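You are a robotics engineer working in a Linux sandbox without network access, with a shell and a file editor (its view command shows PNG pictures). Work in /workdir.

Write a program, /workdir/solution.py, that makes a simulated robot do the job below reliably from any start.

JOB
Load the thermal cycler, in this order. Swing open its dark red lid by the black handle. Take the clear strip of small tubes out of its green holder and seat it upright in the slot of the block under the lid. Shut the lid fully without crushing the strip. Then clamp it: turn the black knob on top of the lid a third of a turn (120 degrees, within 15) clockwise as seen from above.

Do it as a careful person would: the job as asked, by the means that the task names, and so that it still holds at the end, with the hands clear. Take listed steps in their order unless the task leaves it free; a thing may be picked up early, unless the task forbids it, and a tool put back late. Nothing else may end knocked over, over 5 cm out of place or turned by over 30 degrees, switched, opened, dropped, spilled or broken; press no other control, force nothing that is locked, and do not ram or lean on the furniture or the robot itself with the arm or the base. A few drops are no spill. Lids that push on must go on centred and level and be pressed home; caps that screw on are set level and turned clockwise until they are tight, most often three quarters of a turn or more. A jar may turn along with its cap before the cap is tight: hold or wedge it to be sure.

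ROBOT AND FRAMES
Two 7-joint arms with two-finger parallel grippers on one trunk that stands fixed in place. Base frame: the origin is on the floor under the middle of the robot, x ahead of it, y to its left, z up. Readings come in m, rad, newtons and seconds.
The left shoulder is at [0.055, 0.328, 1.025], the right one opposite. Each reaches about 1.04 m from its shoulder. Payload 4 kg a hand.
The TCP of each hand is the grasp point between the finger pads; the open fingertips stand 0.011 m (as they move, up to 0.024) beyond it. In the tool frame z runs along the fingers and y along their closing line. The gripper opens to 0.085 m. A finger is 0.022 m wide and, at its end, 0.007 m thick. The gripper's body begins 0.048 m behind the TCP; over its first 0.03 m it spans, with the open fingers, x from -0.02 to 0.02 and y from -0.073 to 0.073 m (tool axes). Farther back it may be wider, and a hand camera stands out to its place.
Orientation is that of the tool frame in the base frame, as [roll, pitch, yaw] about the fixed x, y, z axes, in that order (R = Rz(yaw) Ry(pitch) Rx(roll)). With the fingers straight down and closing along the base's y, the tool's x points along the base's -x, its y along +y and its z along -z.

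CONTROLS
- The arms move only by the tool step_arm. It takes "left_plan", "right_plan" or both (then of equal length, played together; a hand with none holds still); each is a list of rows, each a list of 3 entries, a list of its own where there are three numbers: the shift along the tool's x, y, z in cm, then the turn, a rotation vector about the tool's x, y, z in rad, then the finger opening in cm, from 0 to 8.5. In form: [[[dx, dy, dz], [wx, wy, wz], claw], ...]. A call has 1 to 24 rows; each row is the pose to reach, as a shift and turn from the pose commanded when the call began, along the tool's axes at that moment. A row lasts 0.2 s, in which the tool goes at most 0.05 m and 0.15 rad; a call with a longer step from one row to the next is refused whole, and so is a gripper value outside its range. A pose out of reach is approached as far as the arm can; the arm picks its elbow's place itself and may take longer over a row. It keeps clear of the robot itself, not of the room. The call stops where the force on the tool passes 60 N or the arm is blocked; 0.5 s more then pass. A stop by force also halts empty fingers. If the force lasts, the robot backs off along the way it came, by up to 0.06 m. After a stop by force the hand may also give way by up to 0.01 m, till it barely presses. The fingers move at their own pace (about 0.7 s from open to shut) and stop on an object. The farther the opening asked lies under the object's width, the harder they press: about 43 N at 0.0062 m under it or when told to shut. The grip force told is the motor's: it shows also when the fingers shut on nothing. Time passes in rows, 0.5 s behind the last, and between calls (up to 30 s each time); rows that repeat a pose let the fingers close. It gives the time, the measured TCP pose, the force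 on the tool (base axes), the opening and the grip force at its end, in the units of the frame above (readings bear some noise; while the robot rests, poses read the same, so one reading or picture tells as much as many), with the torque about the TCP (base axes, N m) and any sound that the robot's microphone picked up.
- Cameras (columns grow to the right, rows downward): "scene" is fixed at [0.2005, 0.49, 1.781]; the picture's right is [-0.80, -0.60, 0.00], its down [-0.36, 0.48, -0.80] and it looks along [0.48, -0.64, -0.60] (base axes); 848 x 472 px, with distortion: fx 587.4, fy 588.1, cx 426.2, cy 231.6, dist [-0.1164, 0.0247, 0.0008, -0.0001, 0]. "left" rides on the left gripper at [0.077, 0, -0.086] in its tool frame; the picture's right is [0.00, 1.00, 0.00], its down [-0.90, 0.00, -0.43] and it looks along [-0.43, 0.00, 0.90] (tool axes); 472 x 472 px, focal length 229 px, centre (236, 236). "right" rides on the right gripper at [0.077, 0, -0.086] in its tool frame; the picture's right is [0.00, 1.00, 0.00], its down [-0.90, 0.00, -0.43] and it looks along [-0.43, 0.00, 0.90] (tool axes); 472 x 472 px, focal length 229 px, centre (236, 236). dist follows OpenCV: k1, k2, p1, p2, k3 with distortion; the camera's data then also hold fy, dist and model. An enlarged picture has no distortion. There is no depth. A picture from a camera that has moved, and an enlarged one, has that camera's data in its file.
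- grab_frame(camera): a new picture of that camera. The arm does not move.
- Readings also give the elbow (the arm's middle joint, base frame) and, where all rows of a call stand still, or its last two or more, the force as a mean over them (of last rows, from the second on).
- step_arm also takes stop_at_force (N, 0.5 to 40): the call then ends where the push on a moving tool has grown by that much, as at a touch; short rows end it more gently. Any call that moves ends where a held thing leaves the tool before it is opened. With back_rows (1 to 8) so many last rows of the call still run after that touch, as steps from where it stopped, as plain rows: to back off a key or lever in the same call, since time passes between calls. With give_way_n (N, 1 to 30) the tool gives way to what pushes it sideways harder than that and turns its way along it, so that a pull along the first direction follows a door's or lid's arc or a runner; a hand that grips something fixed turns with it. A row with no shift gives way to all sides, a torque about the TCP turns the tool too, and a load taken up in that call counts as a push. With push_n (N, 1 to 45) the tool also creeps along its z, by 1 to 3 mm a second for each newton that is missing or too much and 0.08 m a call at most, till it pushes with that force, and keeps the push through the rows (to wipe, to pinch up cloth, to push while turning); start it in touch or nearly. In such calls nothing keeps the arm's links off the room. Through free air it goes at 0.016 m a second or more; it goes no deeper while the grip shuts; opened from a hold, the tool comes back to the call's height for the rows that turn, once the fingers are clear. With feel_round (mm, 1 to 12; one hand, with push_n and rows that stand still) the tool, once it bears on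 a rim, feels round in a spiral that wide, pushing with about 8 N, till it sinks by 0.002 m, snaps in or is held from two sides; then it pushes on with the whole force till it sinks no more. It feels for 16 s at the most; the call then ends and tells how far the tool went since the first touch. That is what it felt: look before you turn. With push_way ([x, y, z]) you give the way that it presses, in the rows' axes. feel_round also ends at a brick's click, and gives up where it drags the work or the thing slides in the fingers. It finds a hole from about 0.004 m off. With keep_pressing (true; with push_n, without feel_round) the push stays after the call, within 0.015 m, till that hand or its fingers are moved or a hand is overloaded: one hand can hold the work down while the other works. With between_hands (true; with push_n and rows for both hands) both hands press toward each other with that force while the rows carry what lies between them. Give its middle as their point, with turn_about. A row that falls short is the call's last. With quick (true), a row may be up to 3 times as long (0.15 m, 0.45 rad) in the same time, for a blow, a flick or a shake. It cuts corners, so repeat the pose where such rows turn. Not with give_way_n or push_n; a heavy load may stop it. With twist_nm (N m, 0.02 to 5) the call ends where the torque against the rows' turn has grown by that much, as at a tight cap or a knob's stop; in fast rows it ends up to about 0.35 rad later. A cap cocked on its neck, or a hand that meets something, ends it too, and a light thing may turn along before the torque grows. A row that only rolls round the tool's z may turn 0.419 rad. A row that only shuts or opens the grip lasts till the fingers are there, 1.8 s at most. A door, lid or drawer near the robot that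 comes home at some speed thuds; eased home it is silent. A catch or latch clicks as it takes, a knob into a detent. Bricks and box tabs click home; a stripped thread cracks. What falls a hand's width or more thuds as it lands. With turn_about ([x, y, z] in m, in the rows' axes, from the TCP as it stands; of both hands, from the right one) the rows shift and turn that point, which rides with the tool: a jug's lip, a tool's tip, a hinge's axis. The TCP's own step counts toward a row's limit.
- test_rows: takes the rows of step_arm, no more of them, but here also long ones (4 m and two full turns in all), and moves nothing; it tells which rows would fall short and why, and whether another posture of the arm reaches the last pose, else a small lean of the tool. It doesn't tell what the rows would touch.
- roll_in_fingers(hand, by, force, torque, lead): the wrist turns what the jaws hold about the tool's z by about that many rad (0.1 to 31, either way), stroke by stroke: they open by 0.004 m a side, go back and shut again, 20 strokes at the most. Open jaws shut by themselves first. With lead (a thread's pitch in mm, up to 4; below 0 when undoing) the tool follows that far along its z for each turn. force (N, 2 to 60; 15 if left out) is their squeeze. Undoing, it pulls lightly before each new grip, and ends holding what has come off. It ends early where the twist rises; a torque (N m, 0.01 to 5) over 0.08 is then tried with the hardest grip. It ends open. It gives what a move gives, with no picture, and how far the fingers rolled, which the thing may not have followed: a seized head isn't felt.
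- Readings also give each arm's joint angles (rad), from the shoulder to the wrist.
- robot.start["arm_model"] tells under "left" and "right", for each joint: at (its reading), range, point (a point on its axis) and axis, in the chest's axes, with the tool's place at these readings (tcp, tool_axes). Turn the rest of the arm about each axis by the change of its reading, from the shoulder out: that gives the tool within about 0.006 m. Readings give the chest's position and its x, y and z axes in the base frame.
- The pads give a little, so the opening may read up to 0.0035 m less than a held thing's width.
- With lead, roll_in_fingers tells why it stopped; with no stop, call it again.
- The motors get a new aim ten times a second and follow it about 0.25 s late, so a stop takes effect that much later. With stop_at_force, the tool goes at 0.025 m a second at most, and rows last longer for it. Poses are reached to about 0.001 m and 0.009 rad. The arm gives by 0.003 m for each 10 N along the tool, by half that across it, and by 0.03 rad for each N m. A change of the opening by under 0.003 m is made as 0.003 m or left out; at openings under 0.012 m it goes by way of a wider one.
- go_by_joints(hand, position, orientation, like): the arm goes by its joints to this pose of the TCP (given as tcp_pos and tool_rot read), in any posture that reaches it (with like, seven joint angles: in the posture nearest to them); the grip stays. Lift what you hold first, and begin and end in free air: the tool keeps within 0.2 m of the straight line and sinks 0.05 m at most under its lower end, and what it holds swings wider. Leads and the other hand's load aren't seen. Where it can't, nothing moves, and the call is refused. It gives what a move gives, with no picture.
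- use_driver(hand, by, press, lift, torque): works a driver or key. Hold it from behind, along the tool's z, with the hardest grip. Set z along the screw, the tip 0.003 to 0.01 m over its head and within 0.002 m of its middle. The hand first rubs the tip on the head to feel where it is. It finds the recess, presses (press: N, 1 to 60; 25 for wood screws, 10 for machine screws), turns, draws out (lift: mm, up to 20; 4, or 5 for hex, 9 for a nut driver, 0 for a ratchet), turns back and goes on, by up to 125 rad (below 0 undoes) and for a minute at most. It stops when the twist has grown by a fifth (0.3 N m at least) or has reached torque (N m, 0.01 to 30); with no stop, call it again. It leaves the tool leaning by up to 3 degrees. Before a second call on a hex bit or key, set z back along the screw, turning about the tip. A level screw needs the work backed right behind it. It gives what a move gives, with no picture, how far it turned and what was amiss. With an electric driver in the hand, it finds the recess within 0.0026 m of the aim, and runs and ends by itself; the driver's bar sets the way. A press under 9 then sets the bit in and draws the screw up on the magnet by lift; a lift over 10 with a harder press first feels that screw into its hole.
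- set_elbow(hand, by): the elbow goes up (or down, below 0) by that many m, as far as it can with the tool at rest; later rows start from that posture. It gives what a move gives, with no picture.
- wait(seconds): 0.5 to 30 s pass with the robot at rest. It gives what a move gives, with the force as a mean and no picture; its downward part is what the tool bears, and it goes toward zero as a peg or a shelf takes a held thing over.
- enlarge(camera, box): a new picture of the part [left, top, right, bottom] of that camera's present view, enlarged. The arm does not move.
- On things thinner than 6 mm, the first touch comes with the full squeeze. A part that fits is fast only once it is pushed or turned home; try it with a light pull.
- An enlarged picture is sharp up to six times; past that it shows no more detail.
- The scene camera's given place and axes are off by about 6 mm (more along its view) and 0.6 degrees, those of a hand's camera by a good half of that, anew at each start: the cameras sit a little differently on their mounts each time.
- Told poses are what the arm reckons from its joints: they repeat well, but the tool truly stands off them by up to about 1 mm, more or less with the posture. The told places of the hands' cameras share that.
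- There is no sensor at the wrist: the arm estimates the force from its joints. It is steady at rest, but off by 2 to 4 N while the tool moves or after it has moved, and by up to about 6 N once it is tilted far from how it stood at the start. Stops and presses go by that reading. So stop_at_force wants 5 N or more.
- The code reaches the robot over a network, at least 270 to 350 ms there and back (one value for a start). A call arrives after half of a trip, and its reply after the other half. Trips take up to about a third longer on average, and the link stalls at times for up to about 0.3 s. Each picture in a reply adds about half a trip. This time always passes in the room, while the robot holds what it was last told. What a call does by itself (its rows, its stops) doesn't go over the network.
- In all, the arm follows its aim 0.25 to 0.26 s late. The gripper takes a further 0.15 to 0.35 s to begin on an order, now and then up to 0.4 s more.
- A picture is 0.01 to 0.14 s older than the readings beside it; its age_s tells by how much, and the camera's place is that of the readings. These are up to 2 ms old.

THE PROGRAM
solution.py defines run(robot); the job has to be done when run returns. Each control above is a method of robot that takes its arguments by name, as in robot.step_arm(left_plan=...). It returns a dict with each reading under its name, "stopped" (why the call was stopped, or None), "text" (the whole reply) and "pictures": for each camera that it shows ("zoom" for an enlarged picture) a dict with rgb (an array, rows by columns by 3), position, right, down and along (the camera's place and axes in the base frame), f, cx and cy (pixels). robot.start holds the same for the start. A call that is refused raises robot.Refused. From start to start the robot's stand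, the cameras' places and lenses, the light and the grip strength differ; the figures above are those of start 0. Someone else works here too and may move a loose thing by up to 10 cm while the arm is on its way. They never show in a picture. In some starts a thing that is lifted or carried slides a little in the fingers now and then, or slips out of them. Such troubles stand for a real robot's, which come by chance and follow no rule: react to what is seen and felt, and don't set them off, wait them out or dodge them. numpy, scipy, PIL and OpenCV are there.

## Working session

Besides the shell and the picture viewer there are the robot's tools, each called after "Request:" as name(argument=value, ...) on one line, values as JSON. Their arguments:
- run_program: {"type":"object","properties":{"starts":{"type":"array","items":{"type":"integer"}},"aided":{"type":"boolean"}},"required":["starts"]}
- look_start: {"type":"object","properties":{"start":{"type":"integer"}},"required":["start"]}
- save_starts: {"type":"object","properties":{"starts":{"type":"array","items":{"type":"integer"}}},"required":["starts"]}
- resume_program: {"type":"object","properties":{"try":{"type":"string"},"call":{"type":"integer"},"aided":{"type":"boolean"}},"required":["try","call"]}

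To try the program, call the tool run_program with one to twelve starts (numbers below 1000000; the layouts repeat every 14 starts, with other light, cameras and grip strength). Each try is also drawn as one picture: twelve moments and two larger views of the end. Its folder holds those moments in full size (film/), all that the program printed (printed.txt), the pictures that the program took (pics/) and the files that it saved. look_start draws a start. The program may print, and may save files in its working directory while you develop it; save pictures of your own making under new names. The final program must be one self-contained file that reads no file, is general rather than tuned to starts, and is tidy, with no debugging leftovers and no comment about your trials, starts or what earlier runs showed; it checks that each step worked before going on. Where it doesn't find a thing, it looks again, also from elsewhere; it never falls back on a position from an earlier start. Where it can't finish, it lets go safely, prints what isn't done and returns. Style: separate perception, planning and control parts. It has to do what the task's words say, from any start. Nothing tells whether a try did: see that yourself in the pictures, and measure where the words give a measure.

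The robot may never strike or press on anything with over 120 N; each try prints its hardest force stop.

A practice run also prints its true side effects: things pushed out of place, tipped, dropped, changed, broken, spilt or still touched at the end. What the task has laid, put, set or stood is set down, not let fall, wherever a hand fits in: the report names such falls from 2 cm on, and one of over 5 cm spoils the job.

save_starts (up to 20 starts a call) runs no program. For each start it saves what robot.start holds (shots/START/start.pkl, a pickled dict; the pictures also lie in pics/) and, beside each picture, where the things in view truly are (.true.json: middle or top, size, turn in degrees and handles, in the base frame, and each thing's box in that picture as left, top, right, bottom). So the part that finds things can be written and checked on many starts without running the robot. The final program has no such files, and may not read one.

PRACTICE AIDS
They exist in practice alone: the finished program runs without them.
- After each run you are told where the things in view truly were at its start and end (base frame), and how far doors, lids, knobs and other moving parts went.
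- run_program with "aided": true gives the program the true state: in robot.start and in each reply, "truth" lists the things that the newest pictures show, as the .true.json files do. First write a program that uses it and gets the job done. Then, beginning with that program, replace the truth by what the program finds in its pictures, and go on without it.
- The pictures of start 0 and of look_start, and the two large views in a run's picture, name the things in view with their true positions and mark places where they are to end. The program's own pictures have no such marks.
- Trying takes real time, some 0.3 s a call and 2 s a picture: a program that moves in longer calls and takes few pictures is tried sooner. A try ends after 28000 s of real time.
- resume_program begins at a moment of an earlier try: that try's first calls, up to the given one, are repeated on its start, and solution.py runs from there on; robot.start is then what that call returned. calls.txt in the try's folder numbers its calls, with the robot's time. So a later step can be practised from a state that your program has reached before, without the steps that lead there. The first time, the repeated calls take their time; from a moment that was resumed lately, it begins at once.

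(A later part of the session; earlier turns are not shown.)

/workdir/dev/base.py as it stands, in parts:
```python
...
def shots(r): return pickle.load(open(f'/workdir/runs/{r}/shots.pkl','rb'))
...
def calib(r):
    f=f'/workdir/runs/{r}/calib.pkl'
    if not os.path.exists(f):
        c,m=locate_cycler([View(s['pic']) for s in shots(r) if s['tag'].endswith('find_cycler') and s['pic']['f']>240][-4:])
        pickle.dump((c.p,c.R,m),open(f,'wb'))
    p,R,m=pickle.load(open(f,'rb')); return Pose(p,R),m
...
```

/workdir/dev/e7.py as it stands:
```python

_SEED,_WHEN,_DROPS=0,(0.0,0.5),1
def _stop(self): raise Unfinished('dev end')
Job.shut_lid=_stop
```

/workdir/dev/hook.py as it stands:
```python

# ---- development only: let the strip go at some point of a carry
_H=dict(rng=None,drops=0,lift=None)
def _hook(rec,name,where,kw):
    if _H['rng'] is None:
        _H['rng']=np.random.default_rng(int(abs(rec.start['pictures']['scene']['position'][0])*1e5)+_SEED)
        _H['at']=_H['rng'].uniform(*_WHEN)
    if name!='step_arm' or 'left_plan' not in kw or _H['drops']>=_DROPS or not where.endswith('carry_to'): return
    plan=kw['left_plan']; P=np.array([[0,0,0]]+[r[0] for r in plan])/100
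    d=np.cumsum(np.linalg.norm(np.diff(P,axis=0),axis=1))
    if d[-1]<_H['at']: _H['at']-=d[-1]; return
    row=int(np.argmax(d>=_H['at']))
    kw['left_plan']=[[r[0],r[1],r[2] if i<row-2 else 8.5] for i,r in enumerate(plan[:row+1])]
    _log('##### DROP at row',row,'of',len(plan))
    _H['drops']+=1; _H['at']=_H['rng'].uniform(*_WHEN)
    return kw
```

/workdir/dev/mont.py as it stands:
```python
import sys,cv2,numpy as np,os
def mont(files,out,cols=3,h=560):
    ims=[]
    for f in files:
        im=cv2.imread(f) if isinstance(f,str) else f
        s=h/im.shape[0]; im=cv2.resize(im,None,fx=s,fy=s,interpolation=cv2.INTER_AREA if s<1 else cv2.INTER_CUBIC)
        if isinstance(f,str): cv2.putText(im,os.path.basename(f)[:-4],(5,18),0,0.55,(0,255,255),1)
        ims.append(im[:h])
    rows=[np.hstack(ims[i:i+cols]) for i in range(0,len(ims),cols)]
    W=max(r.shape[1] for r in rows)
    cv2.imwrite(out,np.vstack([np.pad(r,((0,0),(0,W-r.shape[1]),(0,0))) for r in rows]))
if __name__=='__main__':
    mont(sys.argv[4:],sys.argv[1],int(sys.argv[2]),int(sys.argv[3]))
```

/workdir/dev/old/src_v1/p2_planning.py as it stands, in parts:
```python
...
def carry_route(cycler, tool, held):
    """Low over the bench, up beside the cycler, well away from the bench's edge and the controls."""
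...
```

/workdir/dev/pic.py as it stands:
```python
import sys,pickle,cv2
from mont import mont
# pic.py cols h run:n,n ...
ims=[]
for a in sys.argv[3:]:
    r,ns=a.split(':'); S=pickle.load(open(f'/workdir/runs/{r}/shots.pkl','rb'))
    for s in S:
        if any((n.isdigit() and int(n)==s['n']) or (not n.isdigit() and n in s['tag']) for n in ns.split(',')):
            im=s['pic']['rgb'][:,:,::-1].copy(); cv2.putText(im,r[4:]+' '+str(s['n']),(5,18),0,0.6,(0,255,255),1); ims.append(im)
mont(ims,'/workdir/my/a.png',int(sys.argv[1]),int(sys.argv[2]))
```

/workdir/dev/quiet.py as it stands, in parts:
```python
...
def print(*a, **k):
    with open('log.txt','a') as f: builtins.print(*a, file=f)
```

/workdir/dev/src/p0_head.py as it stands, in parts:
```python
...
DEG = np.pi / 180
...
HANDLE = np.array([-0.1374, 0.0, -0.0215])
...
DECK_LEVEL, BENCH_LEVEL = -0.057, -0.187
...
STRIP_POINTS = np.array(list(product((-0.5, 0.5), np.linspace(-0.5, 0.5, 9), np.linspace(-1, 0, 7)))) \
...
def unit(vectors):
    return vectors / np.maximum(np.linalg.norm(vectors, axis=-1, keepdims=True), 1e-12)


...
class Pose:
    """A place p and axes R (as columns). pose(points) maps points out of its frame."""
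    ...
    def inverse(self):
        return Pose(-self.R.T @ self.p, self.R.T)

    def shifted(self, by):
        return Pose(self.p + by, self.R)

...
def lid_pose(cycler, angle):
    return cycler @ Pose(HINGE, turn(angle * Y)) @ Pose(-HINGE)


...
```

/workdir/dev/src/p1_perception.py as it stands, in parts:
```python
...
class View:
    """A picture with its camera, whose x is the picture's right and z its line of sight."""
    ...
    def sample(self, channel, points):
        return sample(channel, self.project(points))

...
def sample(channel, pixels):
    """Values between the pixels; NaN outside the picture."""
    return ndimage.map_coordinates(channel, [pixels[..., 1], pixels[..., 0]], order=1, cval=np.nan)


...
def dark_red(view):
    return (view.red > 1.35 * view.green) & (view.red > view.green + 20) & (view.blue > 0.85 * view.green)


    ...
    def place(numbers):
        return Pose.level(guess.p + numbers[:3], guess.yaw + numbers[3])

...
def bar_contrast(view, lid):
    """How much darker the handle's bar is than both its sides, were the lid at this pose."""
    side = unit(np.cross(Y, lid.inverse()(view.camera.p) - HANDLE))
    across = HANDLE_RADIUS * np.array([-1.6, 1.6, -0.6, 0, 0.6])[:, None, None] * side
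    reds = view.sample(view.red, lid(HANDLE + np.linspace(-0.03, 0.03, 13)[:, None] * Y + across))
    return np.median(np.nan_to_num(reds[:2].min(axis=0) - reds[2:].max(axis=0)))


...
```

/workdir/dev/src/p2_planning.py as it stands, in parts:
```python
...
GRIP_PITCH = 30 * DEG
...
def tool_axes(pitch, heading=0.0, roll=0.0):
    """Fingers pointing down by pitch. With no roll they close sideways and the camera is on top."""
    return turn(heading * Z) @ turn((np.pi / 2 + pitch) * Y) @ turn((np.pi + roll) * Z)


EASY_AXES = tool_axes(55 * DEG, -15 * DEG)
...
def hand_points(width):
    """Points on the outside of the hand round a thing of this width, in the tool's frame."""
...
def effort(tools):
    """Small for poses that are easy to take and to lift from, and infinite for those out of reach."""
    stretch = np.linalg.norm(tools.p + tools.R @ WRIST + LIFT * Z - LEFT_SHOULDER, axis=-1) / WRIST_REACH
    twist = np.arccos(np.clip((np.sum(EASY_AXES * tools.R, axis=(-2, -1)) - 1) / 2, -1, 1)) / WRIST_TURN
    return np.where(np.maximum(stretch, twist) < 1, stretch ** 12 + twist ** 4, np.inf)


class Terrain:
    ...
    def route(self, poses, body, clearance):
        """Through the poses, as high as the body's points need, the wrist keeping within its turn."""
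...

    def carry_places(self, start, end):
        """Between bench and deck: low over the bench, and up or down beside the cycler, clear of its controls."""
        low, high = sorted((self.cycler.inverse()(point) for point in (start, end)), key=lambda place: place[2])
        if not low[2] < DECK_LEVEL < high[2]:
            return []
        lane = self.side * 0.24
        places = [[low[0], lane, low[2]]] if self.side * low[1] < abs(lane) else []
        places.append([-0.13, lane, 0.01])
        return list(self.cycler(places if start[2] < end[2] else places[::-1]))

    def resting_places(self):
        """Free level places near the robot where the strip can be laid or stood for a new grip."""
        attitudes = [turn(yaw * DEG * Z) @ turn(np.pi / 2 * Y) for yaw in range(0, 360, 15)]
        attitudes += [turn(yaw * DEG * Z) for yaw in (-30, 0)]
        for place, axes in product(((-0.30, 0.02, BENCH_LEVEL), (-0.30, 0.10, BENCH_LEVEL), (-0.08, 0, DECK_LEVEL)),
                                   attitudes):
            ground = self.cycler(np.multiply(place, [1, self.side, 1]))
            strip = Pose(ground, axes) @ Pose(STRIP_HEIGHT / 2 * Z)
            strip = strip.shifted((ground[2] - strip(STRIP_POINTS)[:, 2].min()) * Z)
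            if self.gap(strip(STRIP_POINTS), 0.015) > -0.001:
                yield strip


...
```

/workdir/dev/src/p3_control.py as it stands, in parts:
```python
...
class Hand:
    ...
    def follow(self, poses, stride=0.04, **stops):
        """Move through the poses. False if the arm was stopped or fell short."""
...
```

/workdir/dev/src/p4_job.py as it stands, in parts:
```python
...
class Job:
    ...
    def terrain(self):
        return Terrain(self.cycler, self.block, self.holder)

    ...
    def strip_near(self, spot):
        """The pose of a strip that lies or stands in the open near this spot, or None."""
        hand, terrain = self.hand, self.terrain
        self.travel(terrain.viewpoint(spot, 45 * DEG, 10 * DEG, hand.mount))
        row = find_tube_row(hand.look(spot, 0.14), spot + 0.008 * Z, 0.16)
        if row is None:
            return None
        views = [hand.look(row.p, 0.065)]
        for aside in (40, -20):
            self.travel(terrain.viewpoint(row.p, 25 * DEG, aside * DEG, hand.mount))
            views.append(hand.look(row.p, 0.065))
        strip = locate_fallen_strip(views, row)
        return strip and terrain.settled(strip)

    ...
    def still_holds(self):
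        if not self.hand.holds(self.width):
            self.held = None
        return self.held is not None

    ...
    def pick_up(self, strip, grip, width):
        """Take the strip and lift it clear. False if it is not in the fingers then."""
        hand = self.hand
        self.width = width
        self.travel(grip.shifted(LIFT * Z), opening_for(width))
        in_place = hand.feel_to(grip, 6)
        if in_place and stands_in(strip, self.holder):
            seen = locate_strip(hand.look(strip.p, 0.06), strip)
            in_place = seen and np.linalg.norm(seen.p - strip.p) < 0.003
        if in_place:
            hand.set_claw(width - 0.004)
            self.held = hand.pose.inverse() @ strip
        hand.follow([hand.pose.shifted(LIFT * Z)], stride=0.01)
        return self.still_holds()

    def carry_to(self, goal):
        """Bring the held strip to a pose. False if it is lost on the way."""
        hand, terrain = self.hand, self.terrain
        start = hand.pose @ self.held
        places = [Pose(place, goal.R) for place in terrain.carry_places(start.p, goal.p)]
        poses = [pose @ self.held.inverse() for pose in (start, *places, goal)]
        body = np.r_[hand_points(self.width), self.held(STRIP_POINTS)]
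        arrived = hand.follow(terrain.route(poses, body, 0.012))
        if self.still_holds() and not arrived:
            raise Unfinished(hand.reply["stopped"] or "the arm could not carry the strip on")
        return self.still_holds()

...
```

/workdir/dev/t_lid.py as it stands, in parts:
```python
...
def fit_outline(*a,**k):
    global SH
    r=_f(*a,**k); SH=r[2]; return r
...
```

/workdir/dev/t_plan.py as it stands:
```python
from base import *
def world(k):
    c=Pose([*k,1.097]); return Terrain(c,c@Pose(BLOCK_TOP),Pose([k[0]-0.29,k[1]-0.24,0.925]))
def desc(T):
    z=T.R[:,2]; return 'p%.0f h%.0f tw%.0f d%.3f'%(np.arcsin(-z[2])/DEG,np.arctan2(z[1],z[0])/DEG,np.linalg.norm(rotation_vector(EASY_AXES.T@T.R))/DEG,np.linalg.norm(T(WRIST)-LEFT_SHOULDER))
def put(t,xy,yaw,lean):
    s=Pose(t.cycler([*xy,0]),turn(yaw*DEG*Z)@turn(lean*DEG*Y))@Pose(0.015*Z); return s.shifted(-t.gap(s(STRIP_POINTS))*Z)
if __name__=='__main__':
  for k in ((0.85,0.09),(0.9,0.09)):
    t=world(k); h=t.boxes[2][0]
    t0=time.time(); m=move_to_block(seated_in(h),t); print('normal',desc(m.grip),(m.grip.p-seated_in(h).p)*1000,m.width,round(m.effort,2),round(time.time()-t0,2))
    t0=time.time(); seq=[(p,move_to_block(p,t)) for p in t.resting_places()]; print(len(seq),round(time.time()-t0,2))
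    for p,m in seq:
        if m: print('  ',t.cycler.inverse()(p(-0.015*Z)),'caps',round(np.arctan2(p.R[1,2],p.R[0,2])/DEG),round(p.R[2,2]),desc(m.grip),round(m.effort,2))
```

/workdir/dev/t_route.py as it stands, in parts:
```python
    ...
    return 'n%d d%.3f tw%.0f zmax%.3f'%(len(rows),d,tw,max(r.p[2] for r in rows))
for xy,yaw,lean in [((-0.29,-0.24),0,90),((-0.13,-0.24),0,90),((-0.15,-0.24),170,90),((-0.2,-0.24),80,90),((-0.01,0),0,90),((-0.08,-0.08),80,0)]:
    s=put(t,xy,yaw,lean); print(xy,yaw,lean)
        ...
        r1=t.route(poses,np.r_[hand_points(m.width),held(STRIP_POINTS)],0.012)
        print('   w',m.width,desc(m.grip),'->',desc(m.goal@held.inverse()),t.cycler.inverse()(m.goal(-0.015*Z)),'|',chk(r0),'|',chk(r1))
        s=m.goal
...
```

```bash
cd /workdir/dev; python - <<'E'
p='src/p2_planning.py'; s=open(p).read()
s=s.replace("""    return np.where(np.maximum(stretch, twist) < 1, stretch ** 12 + twist ** 4, np.inf)""","""    flatness = tools.R[..., 2, 2] - EASY_AXES[2, 2]
    return np.where(np.maximum(stretch, twist) < 1, stretch ** 12 + twist ** 4 + flatness ** 2, np.inf)""")
a=s.index("    def carry_places"); b=s.index("    def resting_places")
s=s[:a]+'''    def carry_route(self, start, goal, held, width):
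        """Low over the bench, and up to the deck or down from it beside the cycler, clear of its controls."""
        low, high = sorted((self.cycler.inverse()(strip.p) for strip in (start, goal)), key=lambda place: place[2])
        lane, places = self.side * 0.24, []
        if low[2] < DECK_LEVEL < high[2]:
            places = [[low[0], lane, low[2]], [-0.13, lane, 0.01]][::1 if start.p[2] < goal.p[2] else -1]
        ways = [self.cycler @ Pose(place, tool_axes(GRIP_PITCH)) @ Pose(-held.p) for place in places]
        return self.route([start @ held.inverse(), *ways, goal @ held.inverse()],
                          np.r_[hand_points(width), held(STRIP_POINTS)], 0.012)

'''+s[b:]
open(p,'w').write(s)
p='src/p4_job.py'; s=open(p).read()
a=s.index("        hand, terrain = self.hand, self.terrain\n        start = hand.pose @ self.held"); b=s.index("        if self.still_holds() and not arrived")
s=s[:a]+'''        hand = self.hand
        arrived = hand.follow(self.terrain.carry_route(hand.pose @ self.held, goal, self.held, self.width))
'''+s[b:]
open(p,'w').write(s)
p='t_route.py'; s=open(p).read()
a=s.index("        poses=["); b=s.index("        print('   w'")
s=s[:a]+"        r1=t.carry_route(st,g,held,m.width)\n"+s[b:]
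s=s.replace("for xy,yaw,lean in [","for xy,yaw,lean in [((-0.29,-0.24),0,0),((-0.08,-0.24),160,0),((-0.05,-0.3),10,0),")
open(p,'w').write(s)
E
python t_route.py; ./build.sh rec.py hook.py e7.py
```

```text
(-0.29, -0.24) 0 0
   w 0.076 p30 h-0 tw29 d0.560 -> p30 h0 tw29 d0.641 [-0.01  0.   -0.04] | n13 d0.566 tw54 zmax1.057 | n23 d0.691 tw29 zmax1.108
(-0.08, -0.24) 160 0
   w 0.076 p30 h-20 tw25 d0.639 -> p30 h-0 tw29 d0.641 [-0.01  0.   -0.04] | n12 d0.662 tw47 zmax1.104 | n23 d0.694 tw29 zmax1.108
(-0.05, -0.3) 10 0
1246 ../solution.pyTraceback (most recent call last):
  File "/workdir/dev/t_route.py", line 11, in <module>
    m=next_move(s,t); held=m.grip.inverse()@s
                           ^^^^^^
AttributeError: 'NoneType' object has no attribute 'grip'
```

```bash
cd /workdir/dev; sed -i 's/((-0.05,-0.3),10,0)/((-0.05,-0.3),-10,0)/' t_route.py; python t_route.py
```

```text
(-0.29, -0.24) 0 0
   w 0.076 p30 h-0 tw29 d0.560 -> p30 h0 tw29 d0.641 [-0.01  0.   -0.04] | n13 d0.566 tw54 zmax1.057 | n23 d0.691 tw29 zmax1.108
(-0.08, -0.24) 160 0
   w 0.076 p30 h-20 tw25 d0.639 -> p30 h-0 tw29 d0.641 [-0.01  0.   -0.04] | n12 d0.662 tw47 zmax1.104 | n23 d0.694 tw29 zmax1.108
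(-0.05, -0.3) -10 0
   w 0.076 p30 h-10 tw25 d0.721 -> p30 h-0 tw29 d0.641 [-0.01  0.   -0.04] | n12 d0.724 tw49 zmax1.104 | n23 d0.724 tw29 zmax1.108
(-0.29, -0.24) 0 90
   w 0.03 p45 h-90 tw76 d0.617 -> p45 h15 tw32 d0.461 [-0.3  -0.02 -0.18] | n9 d0.625 tw76 zmax1.054 | n21 d0.625 tw76 zmax0.981
   w 0.076 p60 h-75 tw130 d0.540 -> p30 h-0 tw29 d0.632 [-0.01  0.   -0.04] | n31 d0.563 tw130 zmax1.054 | n46 d0.684 tw130 zmax1.103
(-0.13, -0.24) 0 90
   w 0.076 p30 h-0 tw29 d0.652 -> p30 h30 tw51 d0.504 [-0.3  -0.02 -0.18] | n12 d0.661 tw49 zmax1.072 | n13 d0.665 tw51 zmax1.047
   w 0.03 p50 h-60 tw45 d0.460 -> p50 h15 tw30 d0.478 [-0.3  -0.02 -0.18] | n9 d0.470 tw45 zmax1.054 | n16 d0.484 tw45 zmax0.967
   w 0.076 p60 h-75 tw130 d0.540 -> p30 h-0 tw29 d0.632 [-0.01  0.   -0.04] | n31 d0.563 tw130 zmax1.054 | n46 d0.684 tw130 zmax1.103
(-0.15, -0.24) 170 90
   w 0.076 p35 h-10 tw21 d0.612 -> p35 h-75 tw63 d0.481 [-0.3  -0.02 -0.18] | n10 d0.624 tw49 zmax1.070 | n14 d0.626 tw63 zmax1.045
   w 0.076 p60 h-75 tw130 d0.540 -> p30 h-0 tw29 d0.632 [-0.01  0.   -0.04] | n31 d0.563 tw130 zmax1.054 | n46 d0.684 tw130 zmax1.103
(-0.2, -0.24) 80 90
   w 0.03 p40 h-10 tw16 d0.584 -> p40 h15 tw33 d0.447 [-0.3  -0.02 -0.18] | n11 d0.590 tw51 zmax1.054 | n12 d0.594 tw33 zmax1.036
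   w 0.076 p60 h-75 tw130 d0.540 -> p30 h-0 tw29 d0.632 [-0.01  0.   -0.04] | n31 d0.563 tw130 zmax1.054 | n46 d0.684 tw130 zmax1.103
(-0.01, 0) 0 90
   w 0.076 p30 h-0 tw29 d0.641 -> p30 h30 tw51 d0.504 [-0.3  -0.02 -0.18] | n9 d0.651 tw37 zmax1.167 | n33 d0.687 tw51 zmax1.121
   w 0.03 p50 h-60 tw45 d0.460 -> p50 h15 tw30 d0.478 [-0.3  -0.02 -0.18] | n9 d0.470 tw45 zmax1.054 | n16 d0.484 tw45 zmax0.967
   w 0.076 p60 h-75 tw130 d0.540 -> p30 h-0 tw29 d0.632 [-0.01  0.   -0.04] | n31 d0.563 tw130 zmax1.054 | n46 d0.684 tw130 zmax1.103
(-0.08, -0.08) 80 0
   w 0.007 p30 h-10 tw25 d0.591 -> p30 h60 tw78 d0.650 [-0.3  -0.02 -0.17] | n8 d0.602 tw41 zmax1.156 | n29 d0.688 tw78 zmax1.113
   w 0.076 p30 h-30 tw29 d0.337 -> p30 h-0 tw29 d0.641 [-0.01  0.   -0.04] | n9 d0.344 tw42 zmax1.057 | n31 d0.691 tw29 zmax1.108
```

Request:
run_program(starts=[2,3], aided=true)

```text
start 2: the program ran to its end; ended at 47 s after 21 calls; force stops 0; side effects: none; picture: runs/012_start2/film.png
truly, at the start (base frame, m): cycler lid middle [0.899, 0.14, 1.078], turned to -0.0 degrees (shut 0.0, open 95.0); reaction tube strip middle [0.61, -0.1, 0.929], turned -90.0 degrees; cycler clamp knob middle [0.9, 0.14, 1.108], turned to 0.0 degrees (shut 0.0, open 120.0); cuvette middle [0.64, 0.346, 0.939], turned -90.0 degrees; cuvette middle [0.64, 0.382, 0.939], turned -90.0 degrees; cuvette middle [0.64, 0.418, 0.939], turned -90.0 degrees; cuvette rack middle [0.64, 0.4, 0.921], turned -90.0 degrees; cuvette middle [0.64, 0.454, 0.939], turned -90.0 degrees; cycler cycles dial middle [0.693, 0.22, 0.981], turned to 0.0 degrees (shut 0.0, open 120.0); strip holder middle [0.61, -0.1, 0.917], turned -90.0 degrees; gel tank volts dial middle [0.77, -0.425, 0.985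], turned to 0.0 degrees (shut 0.0, open 120.0); photometer power switch middle [0.696, 0.58, 0.97], turned to 7.0 degrees (shut -7.0, open 7.0); gel tank lid middle [0.795, -0.3, 0.976], turned to -0.0 degrees (shut 0.0, open 105.0)
truly, at the end (base frame, m): cycler lid middle [0.899, 0.14, 1.078], turned to -0.0 degrees (shut 0.0, open 95.0); reaction tube strip middle [0.61, -0.1, 0.929], turned -90.0 degrees; cycler clamp knob middle [0.9, 0.14, 1.108], turned to 0.0 degrees (shut 0.0, open 120.0); cycler start button middle [0.702, 0.145, 0.98], slid to -0.0 (shut 0.0, open 0.004); cycler stop button middle [0.702, 0.095, 0.98], slid to -0.0 (shut 0.0, open 0.004); cycler cycles dial middle [0.693, 0.22, 0.981], turned to 0.0 degrees (shut 0.0, open 120.0); cycler power switch middle [0.703, 0.042, 0.983], turned to 7.0 degrees (shut -7.0, open 7.0); cuvette middle [0.64, 0.346, 0.939], turned -90.0 degrees; cuvette middle [0.64, 0.382, 0.939], turned -90.0 degrees; thermal cycler middle [0.86, 0.14, 0.982], turned -90.0 degrees; strip holder middle [0.61, -0.1, 0.917], turned -90.0 degrees; cuvette rack middle [0.64, 0.4, 0.921], turned -90.0 degrees; cuvette middle [0.64, 0.418, 0.939], turned -90.0 degrees; cuvette middle [0.64, 0.454, 0.939], turned -90.0 degrees; glass beaker middle [0.9, -0.11, 0.965], turned -90.0 degrees; tip box lid middle [0.95, 0.35, 0.962], turned -82.0 degrees
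truly, parts that move: cycler lid turns from 0 (shut) to 95 (open) degrees: -0 at the start, -0 to -0 on the way, -0 at the end; cycler clamp knob turns from 0 (shut) to 120 (open) degrees: 0 at the start, 0 to 0 on the way, 0 at the end; cycler cycles dial turns from 0 (shut) to 120 (open) degrees: 0 at the start, 0 to 0 on the way, 0 at the end; gel tank volts dial turns from 0 (shut) to 120 (open) degrees: 0 at the start, 0 to 0 on the way, 0 at the end; photometer power switch turns from -7 (shut) to 7 (open) degrees: 7 at the start, 7 to 7 on the way, 7 at the end; gel tank lid turns from 0 (shut) to 105 (open) degrees: -0 at the start, -0 to -0 on the way, -0 at the end; cycler power switch turns from -7 (shut) to 7 (open) degrees: 7 at the start, 7 to 7 on the way, 7 at the end; cycler start button slides from 0 (shut) to 4 (open) mm: -0 at the start, -0 to -0 on the way, -0 at the end
Stopped: the lid's handle was not found. Not done: open the lid, seat the strip, shut the lid, turn the knob, clear the hand.

start 3: the program ran to its end; ended at 100 s after 46 calls; force stops 0; side effects: strip was dropped, not set down; picture: runs/012_start3/film.png
truly, at the start (base frame, m): cycler lid middle [0.849, 0.09, 1.078], turned to -0.0 degrees (shut 0.0, open 95.0); reaction tube strip middle [0.56, -0.15, 0.929], turned -90.0 degrees; cycler clamp knob middle [0.85, 0.09, 1.108], turned to 0.0 degrees (shut 0.0, open 120.0); cuvette middle [0.59, 0.332, 0.939], turned -90.0 degrees; cuvette middle [0.59, 0.368, 0.939], turned -90.0 degrees; cuvette middle [0.59, 0.296, 0.939], turned -90.0 degrees; cuvette middle [0.59, 0.404, 0.939], turned -90.0 degrees; cuvette rack middle [0.59, 0.35, 0.921], turned -90.0 degrees; strip holder middle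 [0.56, -0.15, 0.917], turned -90.0 degrees; cycler cycles dial middle [0.643, 0.17, 0.981], turned to 0.0 degrees (shut 0.0, open 120.0); cycler start button middle [0.652, 0.095, 0.98], slid to -0.0 (shut 0.0, open 0.004); gel tank volts dial middle [0.72, -0.475, 0.985], turned to 0.0 degrees (shut 0.0, open 120.0); gel tank lid middle [0.745, -0.35, 0.976], turned to -0.0 degrees (shut 0.0, open 105.0); cycler stop button middle [0.652, 0.045, 0.98], slid to -0.0 (shut 0.0, open 0.004); gel tank run button middle [0.72, -0.54, 0.978], slid to -0.0 (shut 0.0, open 0.004)
truly, at the end (base frame, m): cycler lid middle [0.97, 0.09, 1.168], turned to 76.8 degrees (shut 0.0, open 95.0); reaction tube strip middle [0.776, -0.092, 0.913], turned -106.0 degrees; cycler block top [0.84, 0.09, 1.043], turned -90.0 degrees; cycler clamp knob middle [1.0, 0.09, 1.173], turned to 0.0 degrees (shut 0.0, open 120.0); cycler start button middle [0.652, 0.095, 0.98], slid to -0.0 (shut 0.0, open 0.004); cycler stop button middle [0.652, 0.045, 0.98], slid to -0.0 (shut 0.0, open 0.004); cycler cycles dial middle [0.643, 0.17, 0.981], turned to 0.0 degrees (shut 0.0, open 120.0); cycler power switch middle [0.653, -0.008, 0.983], turned to 7.0 degrees (shut -7.0, open 7.0); thermal cycler middle [0.81, 0.09, 0.982], turned -90.0 degrees; strip holder middle [0.56, -0.15, 0.917], turned -90.0 degrees; glass beaker middle [0.85, -0.16, 0.965], turned -90.0 degrees; tip box lid middle [0.9, 0.3, 0.962], turned -82.0 degrees; gel tray middle [0.59, -0.71, 0.925], turned -90.0 degrees; gel bench top drawer middle [0.721, -0.15, 0.753], slid to 0.0 (shut 0.0, open 0.4)
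truly, parts that move: cycler lid turns from 0 (shut) to 95 (open) degrees: -0 at the start, -0 to 76.8 on the way, 76.8 at the end; cycler clamp knob turns from 0 (shut) to 120 (open) degrees: 0 at the start, 0 to 0 on the way, 0 at the end; cycler cycles dial turns from 0 (shut) to 120 (open) degrees: 0 at the start, 0 to 0 on the way, 0 at the end; cycler start button slides from 0 (shut) to 4 (open) mm: -0 at the start, -0 to -0 on the way, -0 at the end; gel tank volts dial turns from 0 (shut) to 120 (open) degrees: 0 at the start, 0 to 0 on the way, 0 at the end; gel tank lid turns from 0 (shut) to 105 (open) degrees: -0 at the start, -0 to -0 on the way, -0 at the end; cycler stop button slides from 0 (shut) to 4 (open) mm: -0 at the start, -0 to -0 on the way, -0 at the end; gel tank run button slides from 0 (shut) to 4 (open) mm: -0 at the start, -0 to -0 on the way, -0 at the end
Stopped: the strip lies where the hand cannot take it. Not done: seat the strip, shut the lid, turn the knob, clear the hand.
```

```bash
cd /workdir/dev; ./lg 012_start2 0 30; ./lg 011_start2 11 14; ./lg 012_start3 28 50; python pic.py 4 400 012_start2:5,7,9,11,13,15,17,19
```

```text
1 FC r t2 [ 300.2 -549.6 1179.7] F [1.6 0.9 0.3] Tz -0.16 w 85.3 0.0 
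2 FC l t8 [ 550.   149.9 1299.6] F [ 0.   3.4 -1.5] Tz -0.38 w 85.3 0.1 
3 FC grab_frame left ([0.61, -0.1, 0.929], -90.0, 0)
4 FC l t12 [ 774.5  112.7 1197.6] F [-0.8  2.7 -1.4] Tz -0.63 w 85.3 0.1 
5 FC enlarge left ([0.61, -0.1, 0.929], -90.0, 0)
6 FC l t18 [ 789.6  194.2 1195.2] F [-1.   2.6 -1.8] Tz -0.04 w 85.3 0.0 
7 FC enlarge left ([0.61, -0.1, 0.929], -90.0, 0)
8 FC l t23 [ 772.4  200.8 1206.9] F [-1.1  2.5 -0.6] Tz -0.38 w 85.3 0.1 
9 FC enlarge left ([0.61, -0.1, 0.929], -90.0, 0)
10 FC l t29 [ 743.9   93.1 1188.4] F [0.1 2.9 0. ] Tz -0.37 w 85.3 0.0 
11 FC enlarge left ([0.61, -0.1, 0.929], -90.0, 0)
     = locate_cycler ([ 900.4  139.1 1098.1] r[0. 0. 0.], [-2.2 -3.9 -7.5 -5.5  5.6 -3.5])
12 OL/see_lid l t33 [ 660.5  138.8 1103.6] F [ 0.2  3.1 -0.7] Tz -0.40 w 27.5 0.1 
13 OL/see_lid enlarge left ([0.61, -0.1, 0.929], -90.0, 0)
     = measure_lid None
14 OL/see_lid l t35 [ 730.9  138.9 1239.8] F [-0.6  4.1 -3.2] Tz -0.62 w 27.5 0.2 
15 OL/see_lid enlarge left ([0.61, -0.1, 0.929], -90.0, 0)
     = measure_lid None
16 OL/see_lid l t37 [ 877.1  139.1 1300.8] F [-0.2  4.5 -1.6] Tz -0.76 w 27.5 0.1 
17 OL/see_lid enlarge left ([0.61, -0.1, 0.929], -90.0, 0)
     = measure_lid None
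18 OL/see_lid l t41 [ 662.4  139.9 1102.5] F [ 0.2  0.8 -2.1] Tz -0.13 w 27.5 0.0 
19 OL/see_lid enlarge left ([0.61, -0.1, 0.929], -90.0, 0)
     = measure_lid None
20 let_go l t44 [ 662.3  139.8 1102.5] F [ 0.3  0.8 -2. ] Tz -0.13 w 47.7 0.0 
21 let_go l t47 [ 612.9  139.5 1116. ] F [ 0.6  2.7 -0.9] Tz -0.22 w 47.7 0.1 
11 FC enlarge left ([0.61, -0.1, 0.929], -90.0, 0)
     = locate_cycler ([ 900.4  139.1 1098.2] r[0. 0. 0.], [-2.5 -3.8 -7.6 -5.2  6.5 -3.7])
12 OL/see_lid l t34 [ 660.4  138.8 1104. ] F [-0.3  2.9 -2.2] Tz -0.29 w 27.5 0.1 
13 OL/see_lid enlarge left ([0.61, -0.1, 0.929], -90.0, 0)
     = measure_lid -0.1 deg
14 OL/swing_lid l t35 [ 719.2  139.4 1086.9] F [-1.3  0.3 -2.2] Tz -0.06 w 27.5 0.2 
28 LS/find_holder/see_holder_near enlarge left ([0.56, -0.15, 0.929], -90.0, 0)
     = locate_holder [ 560.4 -149.8  924.4] r[ 0.  0. -0.]
29 LS/strip_in_holder/travel l t65 [ 555.6 -150.5  989.4] F [-1.3 -3.   2. ] Tz 0.01 w 85.3 0.1 
30 LS/strip_in_holder enlarge left ([0.56, -0.15, 0.929], -90.0, 0)
     = locate_holder [ 560.5 -149.4  924.5] r[0. 0. 0.]
     = locate_strip [ 561.2 -149.3  945.6] r[-0.3 -0.6 -0.1]
     = next_move MOVE w0.076 e0.36 grip [ 554.1 -149.3  946.4] z[ 0.9 -0.  -0.5] x[0.5 0.  0.9] goal [ 840.5   90.6 1074.8] up[0. 0. 1.]
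31 LS/pick_up/travel l t67 [ 553.9 -149.5  976.3] F [-0.3 -0.2  3. ] Tz -0.23 w 85.3 0.0 
32 LS/pick_up l t69 [ 553.9 -148.8  946.8] F [-1.4 -1.1  4.9] Tz 0.01 w 85.3 0.0 
33 LS/pick_up enlarge left ([0.56, -0.15, 0.929], -90.0, 0)
     = locate_strip [ 561.4 -148.9  945.1] r[-0.2 -0.4  0. ]
34 LS/pick_up l t72 [ 553.9 -148.9  947.1] F [-1.4 -1.3  5.2] Tz 0.03 w 76.2 21.1 
35 LS/pick_up l t73 [ 554.2 -148.2  976.4] F [0.1 0.2 0.8] Tz -0.45 w 76.2 21.0 
36 LS/seat/see_held enlarge left ([0.56, -0.148, 0.958], -90.0, 0)
     = locate_strip [ 562.3 -147.1  972.4] r[-0.3  4.   0. ]
##### DROP at row 14 of 23
37 LS/seat/carry_to l t78 [ 756.   -65.2 1110.3] F [-1.8 -0.4  3. ] Tz -0.27 w 85.3 0.1  heard: thud
38 LS/find_strip/strip_near/travel l t80 [ 662.3  -30.9 1096.7] F [-0.3 -2.9  4.5] Tz 0.08 w 85.3 0.0 
39 LS/find_strip/strip_near enlarge left ([0.776, -0.092, 0.913], -106.0, 90)
     = find_tube_row [766.3 -88.5 918.6] r[  0.   0. -18.]
40 LS/find_strip/strip_near enlarge left ([0.776, -0.092, 0.913], -106.0, 90)
41 LS/find_strip/strip_near/travel l t85 [ 612.8 -114.2 1058.9] F [-0.7 -1.1  0.4] Tz -0.10 w 85.3 0.2 
42 LS/find_strip/strip_near enlarge left ([0.776, -0.092, 0.913], -106.0, 90)
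43 LS/find_strip/strip_near/travel l t89 [ 649.8   52.9 1090.8] F [-1.9  1.3  1.2] Tz -0.15 w 85.3 0.1 
44 LS/find_strip/strip_near enlarge left ([0.776, -0.092, 0.913], -106.0, 90)
     = locate_fallen_strip [789.3 -96.3 915.1] r[ 12.5  92.4 -13.4]
     = settled middle [774.9 -92.1 914.1] up [0.96, -0.28, -0.0] from [774.9 -92.1 915.9] [0.96, -0.28, -0.05]
     = next_move None
45 let_go l t96 [ 650.3   52.9 1090.7] F [-1.9  1.2  1.3] Tz -0.14 w 85.3 0.0 
46 let_go l t99 [ 621.2   87.8 1111.4] F [-0.2 -1.   2.2] Tz -0.23 w 85.3 0.1 
```

View /workdir/my/a.png

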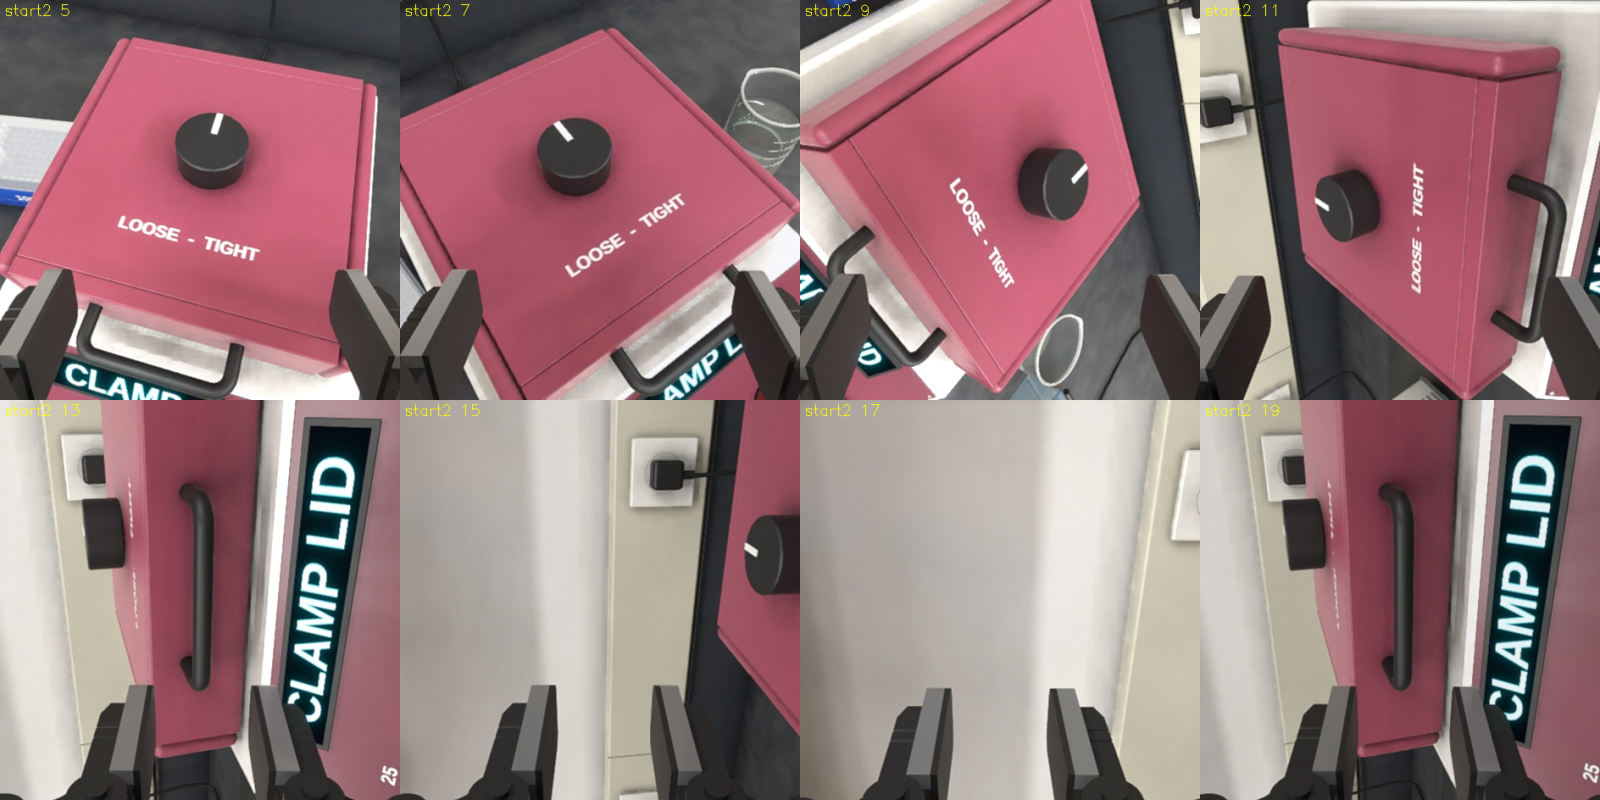

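```bash
cd /workdir/dev; cat t_lid.py; python - <<'E'
from base import *
for r in ('012_start2','011_start2'):
  c,m=calib(r)
  for s in shots(r):
    if s['n'] not in (13,19) or 'see_lid' not in s['tag']: continue
    v=View(s['pic'],m); red=dark_red(v).astype(np.float32)
    body = HANDLE + [[0.045, y, z] for y in np.linspace(-0.05, 0.05, 11) for z in (-0.012, 0.012)]
    A=np.arange(-3,3,0.25)*DEG
    print(r,[int(np.sum(v.sample(red,lid_pose(c,a)(body))>0.5)) for a in A]); print([round(bar_contrast(v,lid_pose(c,a))) for a in A])
    rough=max(A,key=lambda a:bar_contrast(v,lid_pose(c,a)))
    print(fit_outline([v], darkness, bar_outline, lambda n: lid_pose(c, rough + n[0]).shifted(n[1:]),np.array([0.05, 0.001, 0.001, 0.001]), (0.003, 0.0015)))
    side = unit(np.cross(Y, c.inverse()(v.camera.p) - HANDLE))
    print(v.sample(v.red,c(HANDLE+np.linspace(-0.008,0.008,33)[:,None]*side)).round())
    print(v.sample(v.green,c(HANDLE+np.linspace(-0.008,0.008,33)[:,None]*side)).round())
E
```

```text
from base import *
import base as B_
_f=fit_outline
def fit_outline(*a,**k):
    global SH
    r=_f(*a,**k); SH=r[2]; return r
B_.fit_outline=fit_outline
for r in allruns(*sys.argv[1:]):
    c,m=calib(r); out=[r]
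    for s in shots(r):
        if 'see_lid' in s['tag']:
            v=View(s['pic'],m); SH=0; a=measure_lid(v,c)
            b=max(bar_contrast(v,lid_pose(c,x)) for x in np.arange(-3,100,0.25)*DEG)
            out.append(f"{a if a is None else round(a/DEG,1)}({b:.0f},{SH:.2f})")
    print(*out)
012_start2 [22, 22, 22, 22, 22, 16, 13, 13, 13, 13, 12, 12, 12, 12, 12, 12, 12, 20, 21, 21, 21, 21, 21, 21]
[-26, -28, -85, -90, -80, -60, -37, -19, -39, -41, 32, 19, 32, 11, -42, -90, -87, -80, -60, -46, -52, -83, -43, -22]
(array([0., 0., 0., 0.]), None, np.float64(0.0))
[114. 111. 109. 108. 107. 103.  91.  59.  35.  29.  32.  35.  40.  47.  57.  68.  77.  84.  92.  94.  84.  68.  57.  62.  88. 113. 120. 122. 122. 122. 124. 126. 129.]
[59. 57. 56. 55. 55. 56. 55. 41. 30. 29. 32. 35. 40. 47. 56. 67. 76. 84. 91. 93. 83. 67. 54. 50. 58. 63. 60. 59. 59. 59. 59. 61. 62.]
012_start2 [22, 22, 22, 22, 22, 14, 13, 13, 13, 12, 12, 12, 12, 12, 12, 12, 12, 21, 21, 21, 21, 21, 21, 21]
[-20, -31, -81, -81, -71, -53, -32, -18, -38, -31, 30, 18, 29, 8, -48, -83, -80, -72, -55, -40, -51, -73, -33, -19]
(array([0., 0., 0., 0.]), None, np.float64(0.0))
[101. 100.  99.  98.  96.  91.  74.  45.  27.  25.  28.  32.  37.  43.  52.  61.  69.  77.  84.  83.  72.  59.  52.  61.  89. 106. 111. 112. 112. 112. 112. 113. 116.]
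[51. 50. 49. 49. 49. 50. 47. 34. 25. 25. 28. 32. 37. 43. 51. 61. 69. 76. 83. 82. 71. 57. 47. 47. 57. 58. 54. 53. 53. 53. 54. 55. 56.]
011_start2 [22, 22, 22, 22, 22, 14, 13, 13, 13, 12, 12, 12, 12, 12, 12, 12, 12, 21, 21, 21, 21, 21, 21, 21]
[-29, -30, -87, -90, -80, -60, -37, -20, -39, -39, 31, 19, 34, 12, -39, -88, -86, -80, -63, -46, -50, -82, -44, -21]
(array([-0.,  0., -0., -0.]), None, np.float64(0.9583333333333334))
[115. 113. 111. 109. 108. 105.  92.  61.  35.  28.  30.  34.  39.  46.  55.  66.  77.  84.  92.  95.  85.  70.  59.  63.  87. 112. 121. 123. 124. 123. 124. 125. 128.]
[59. 58. 57. 55. 55. 56. 56. 42. 30. 28. 31. 35. 39. 46. 55. 66. 76. 83. 91. 94. 84. 69. 55. 52. 60. 64. 61. 60. 60. 59. 59. 60. 62.]
```

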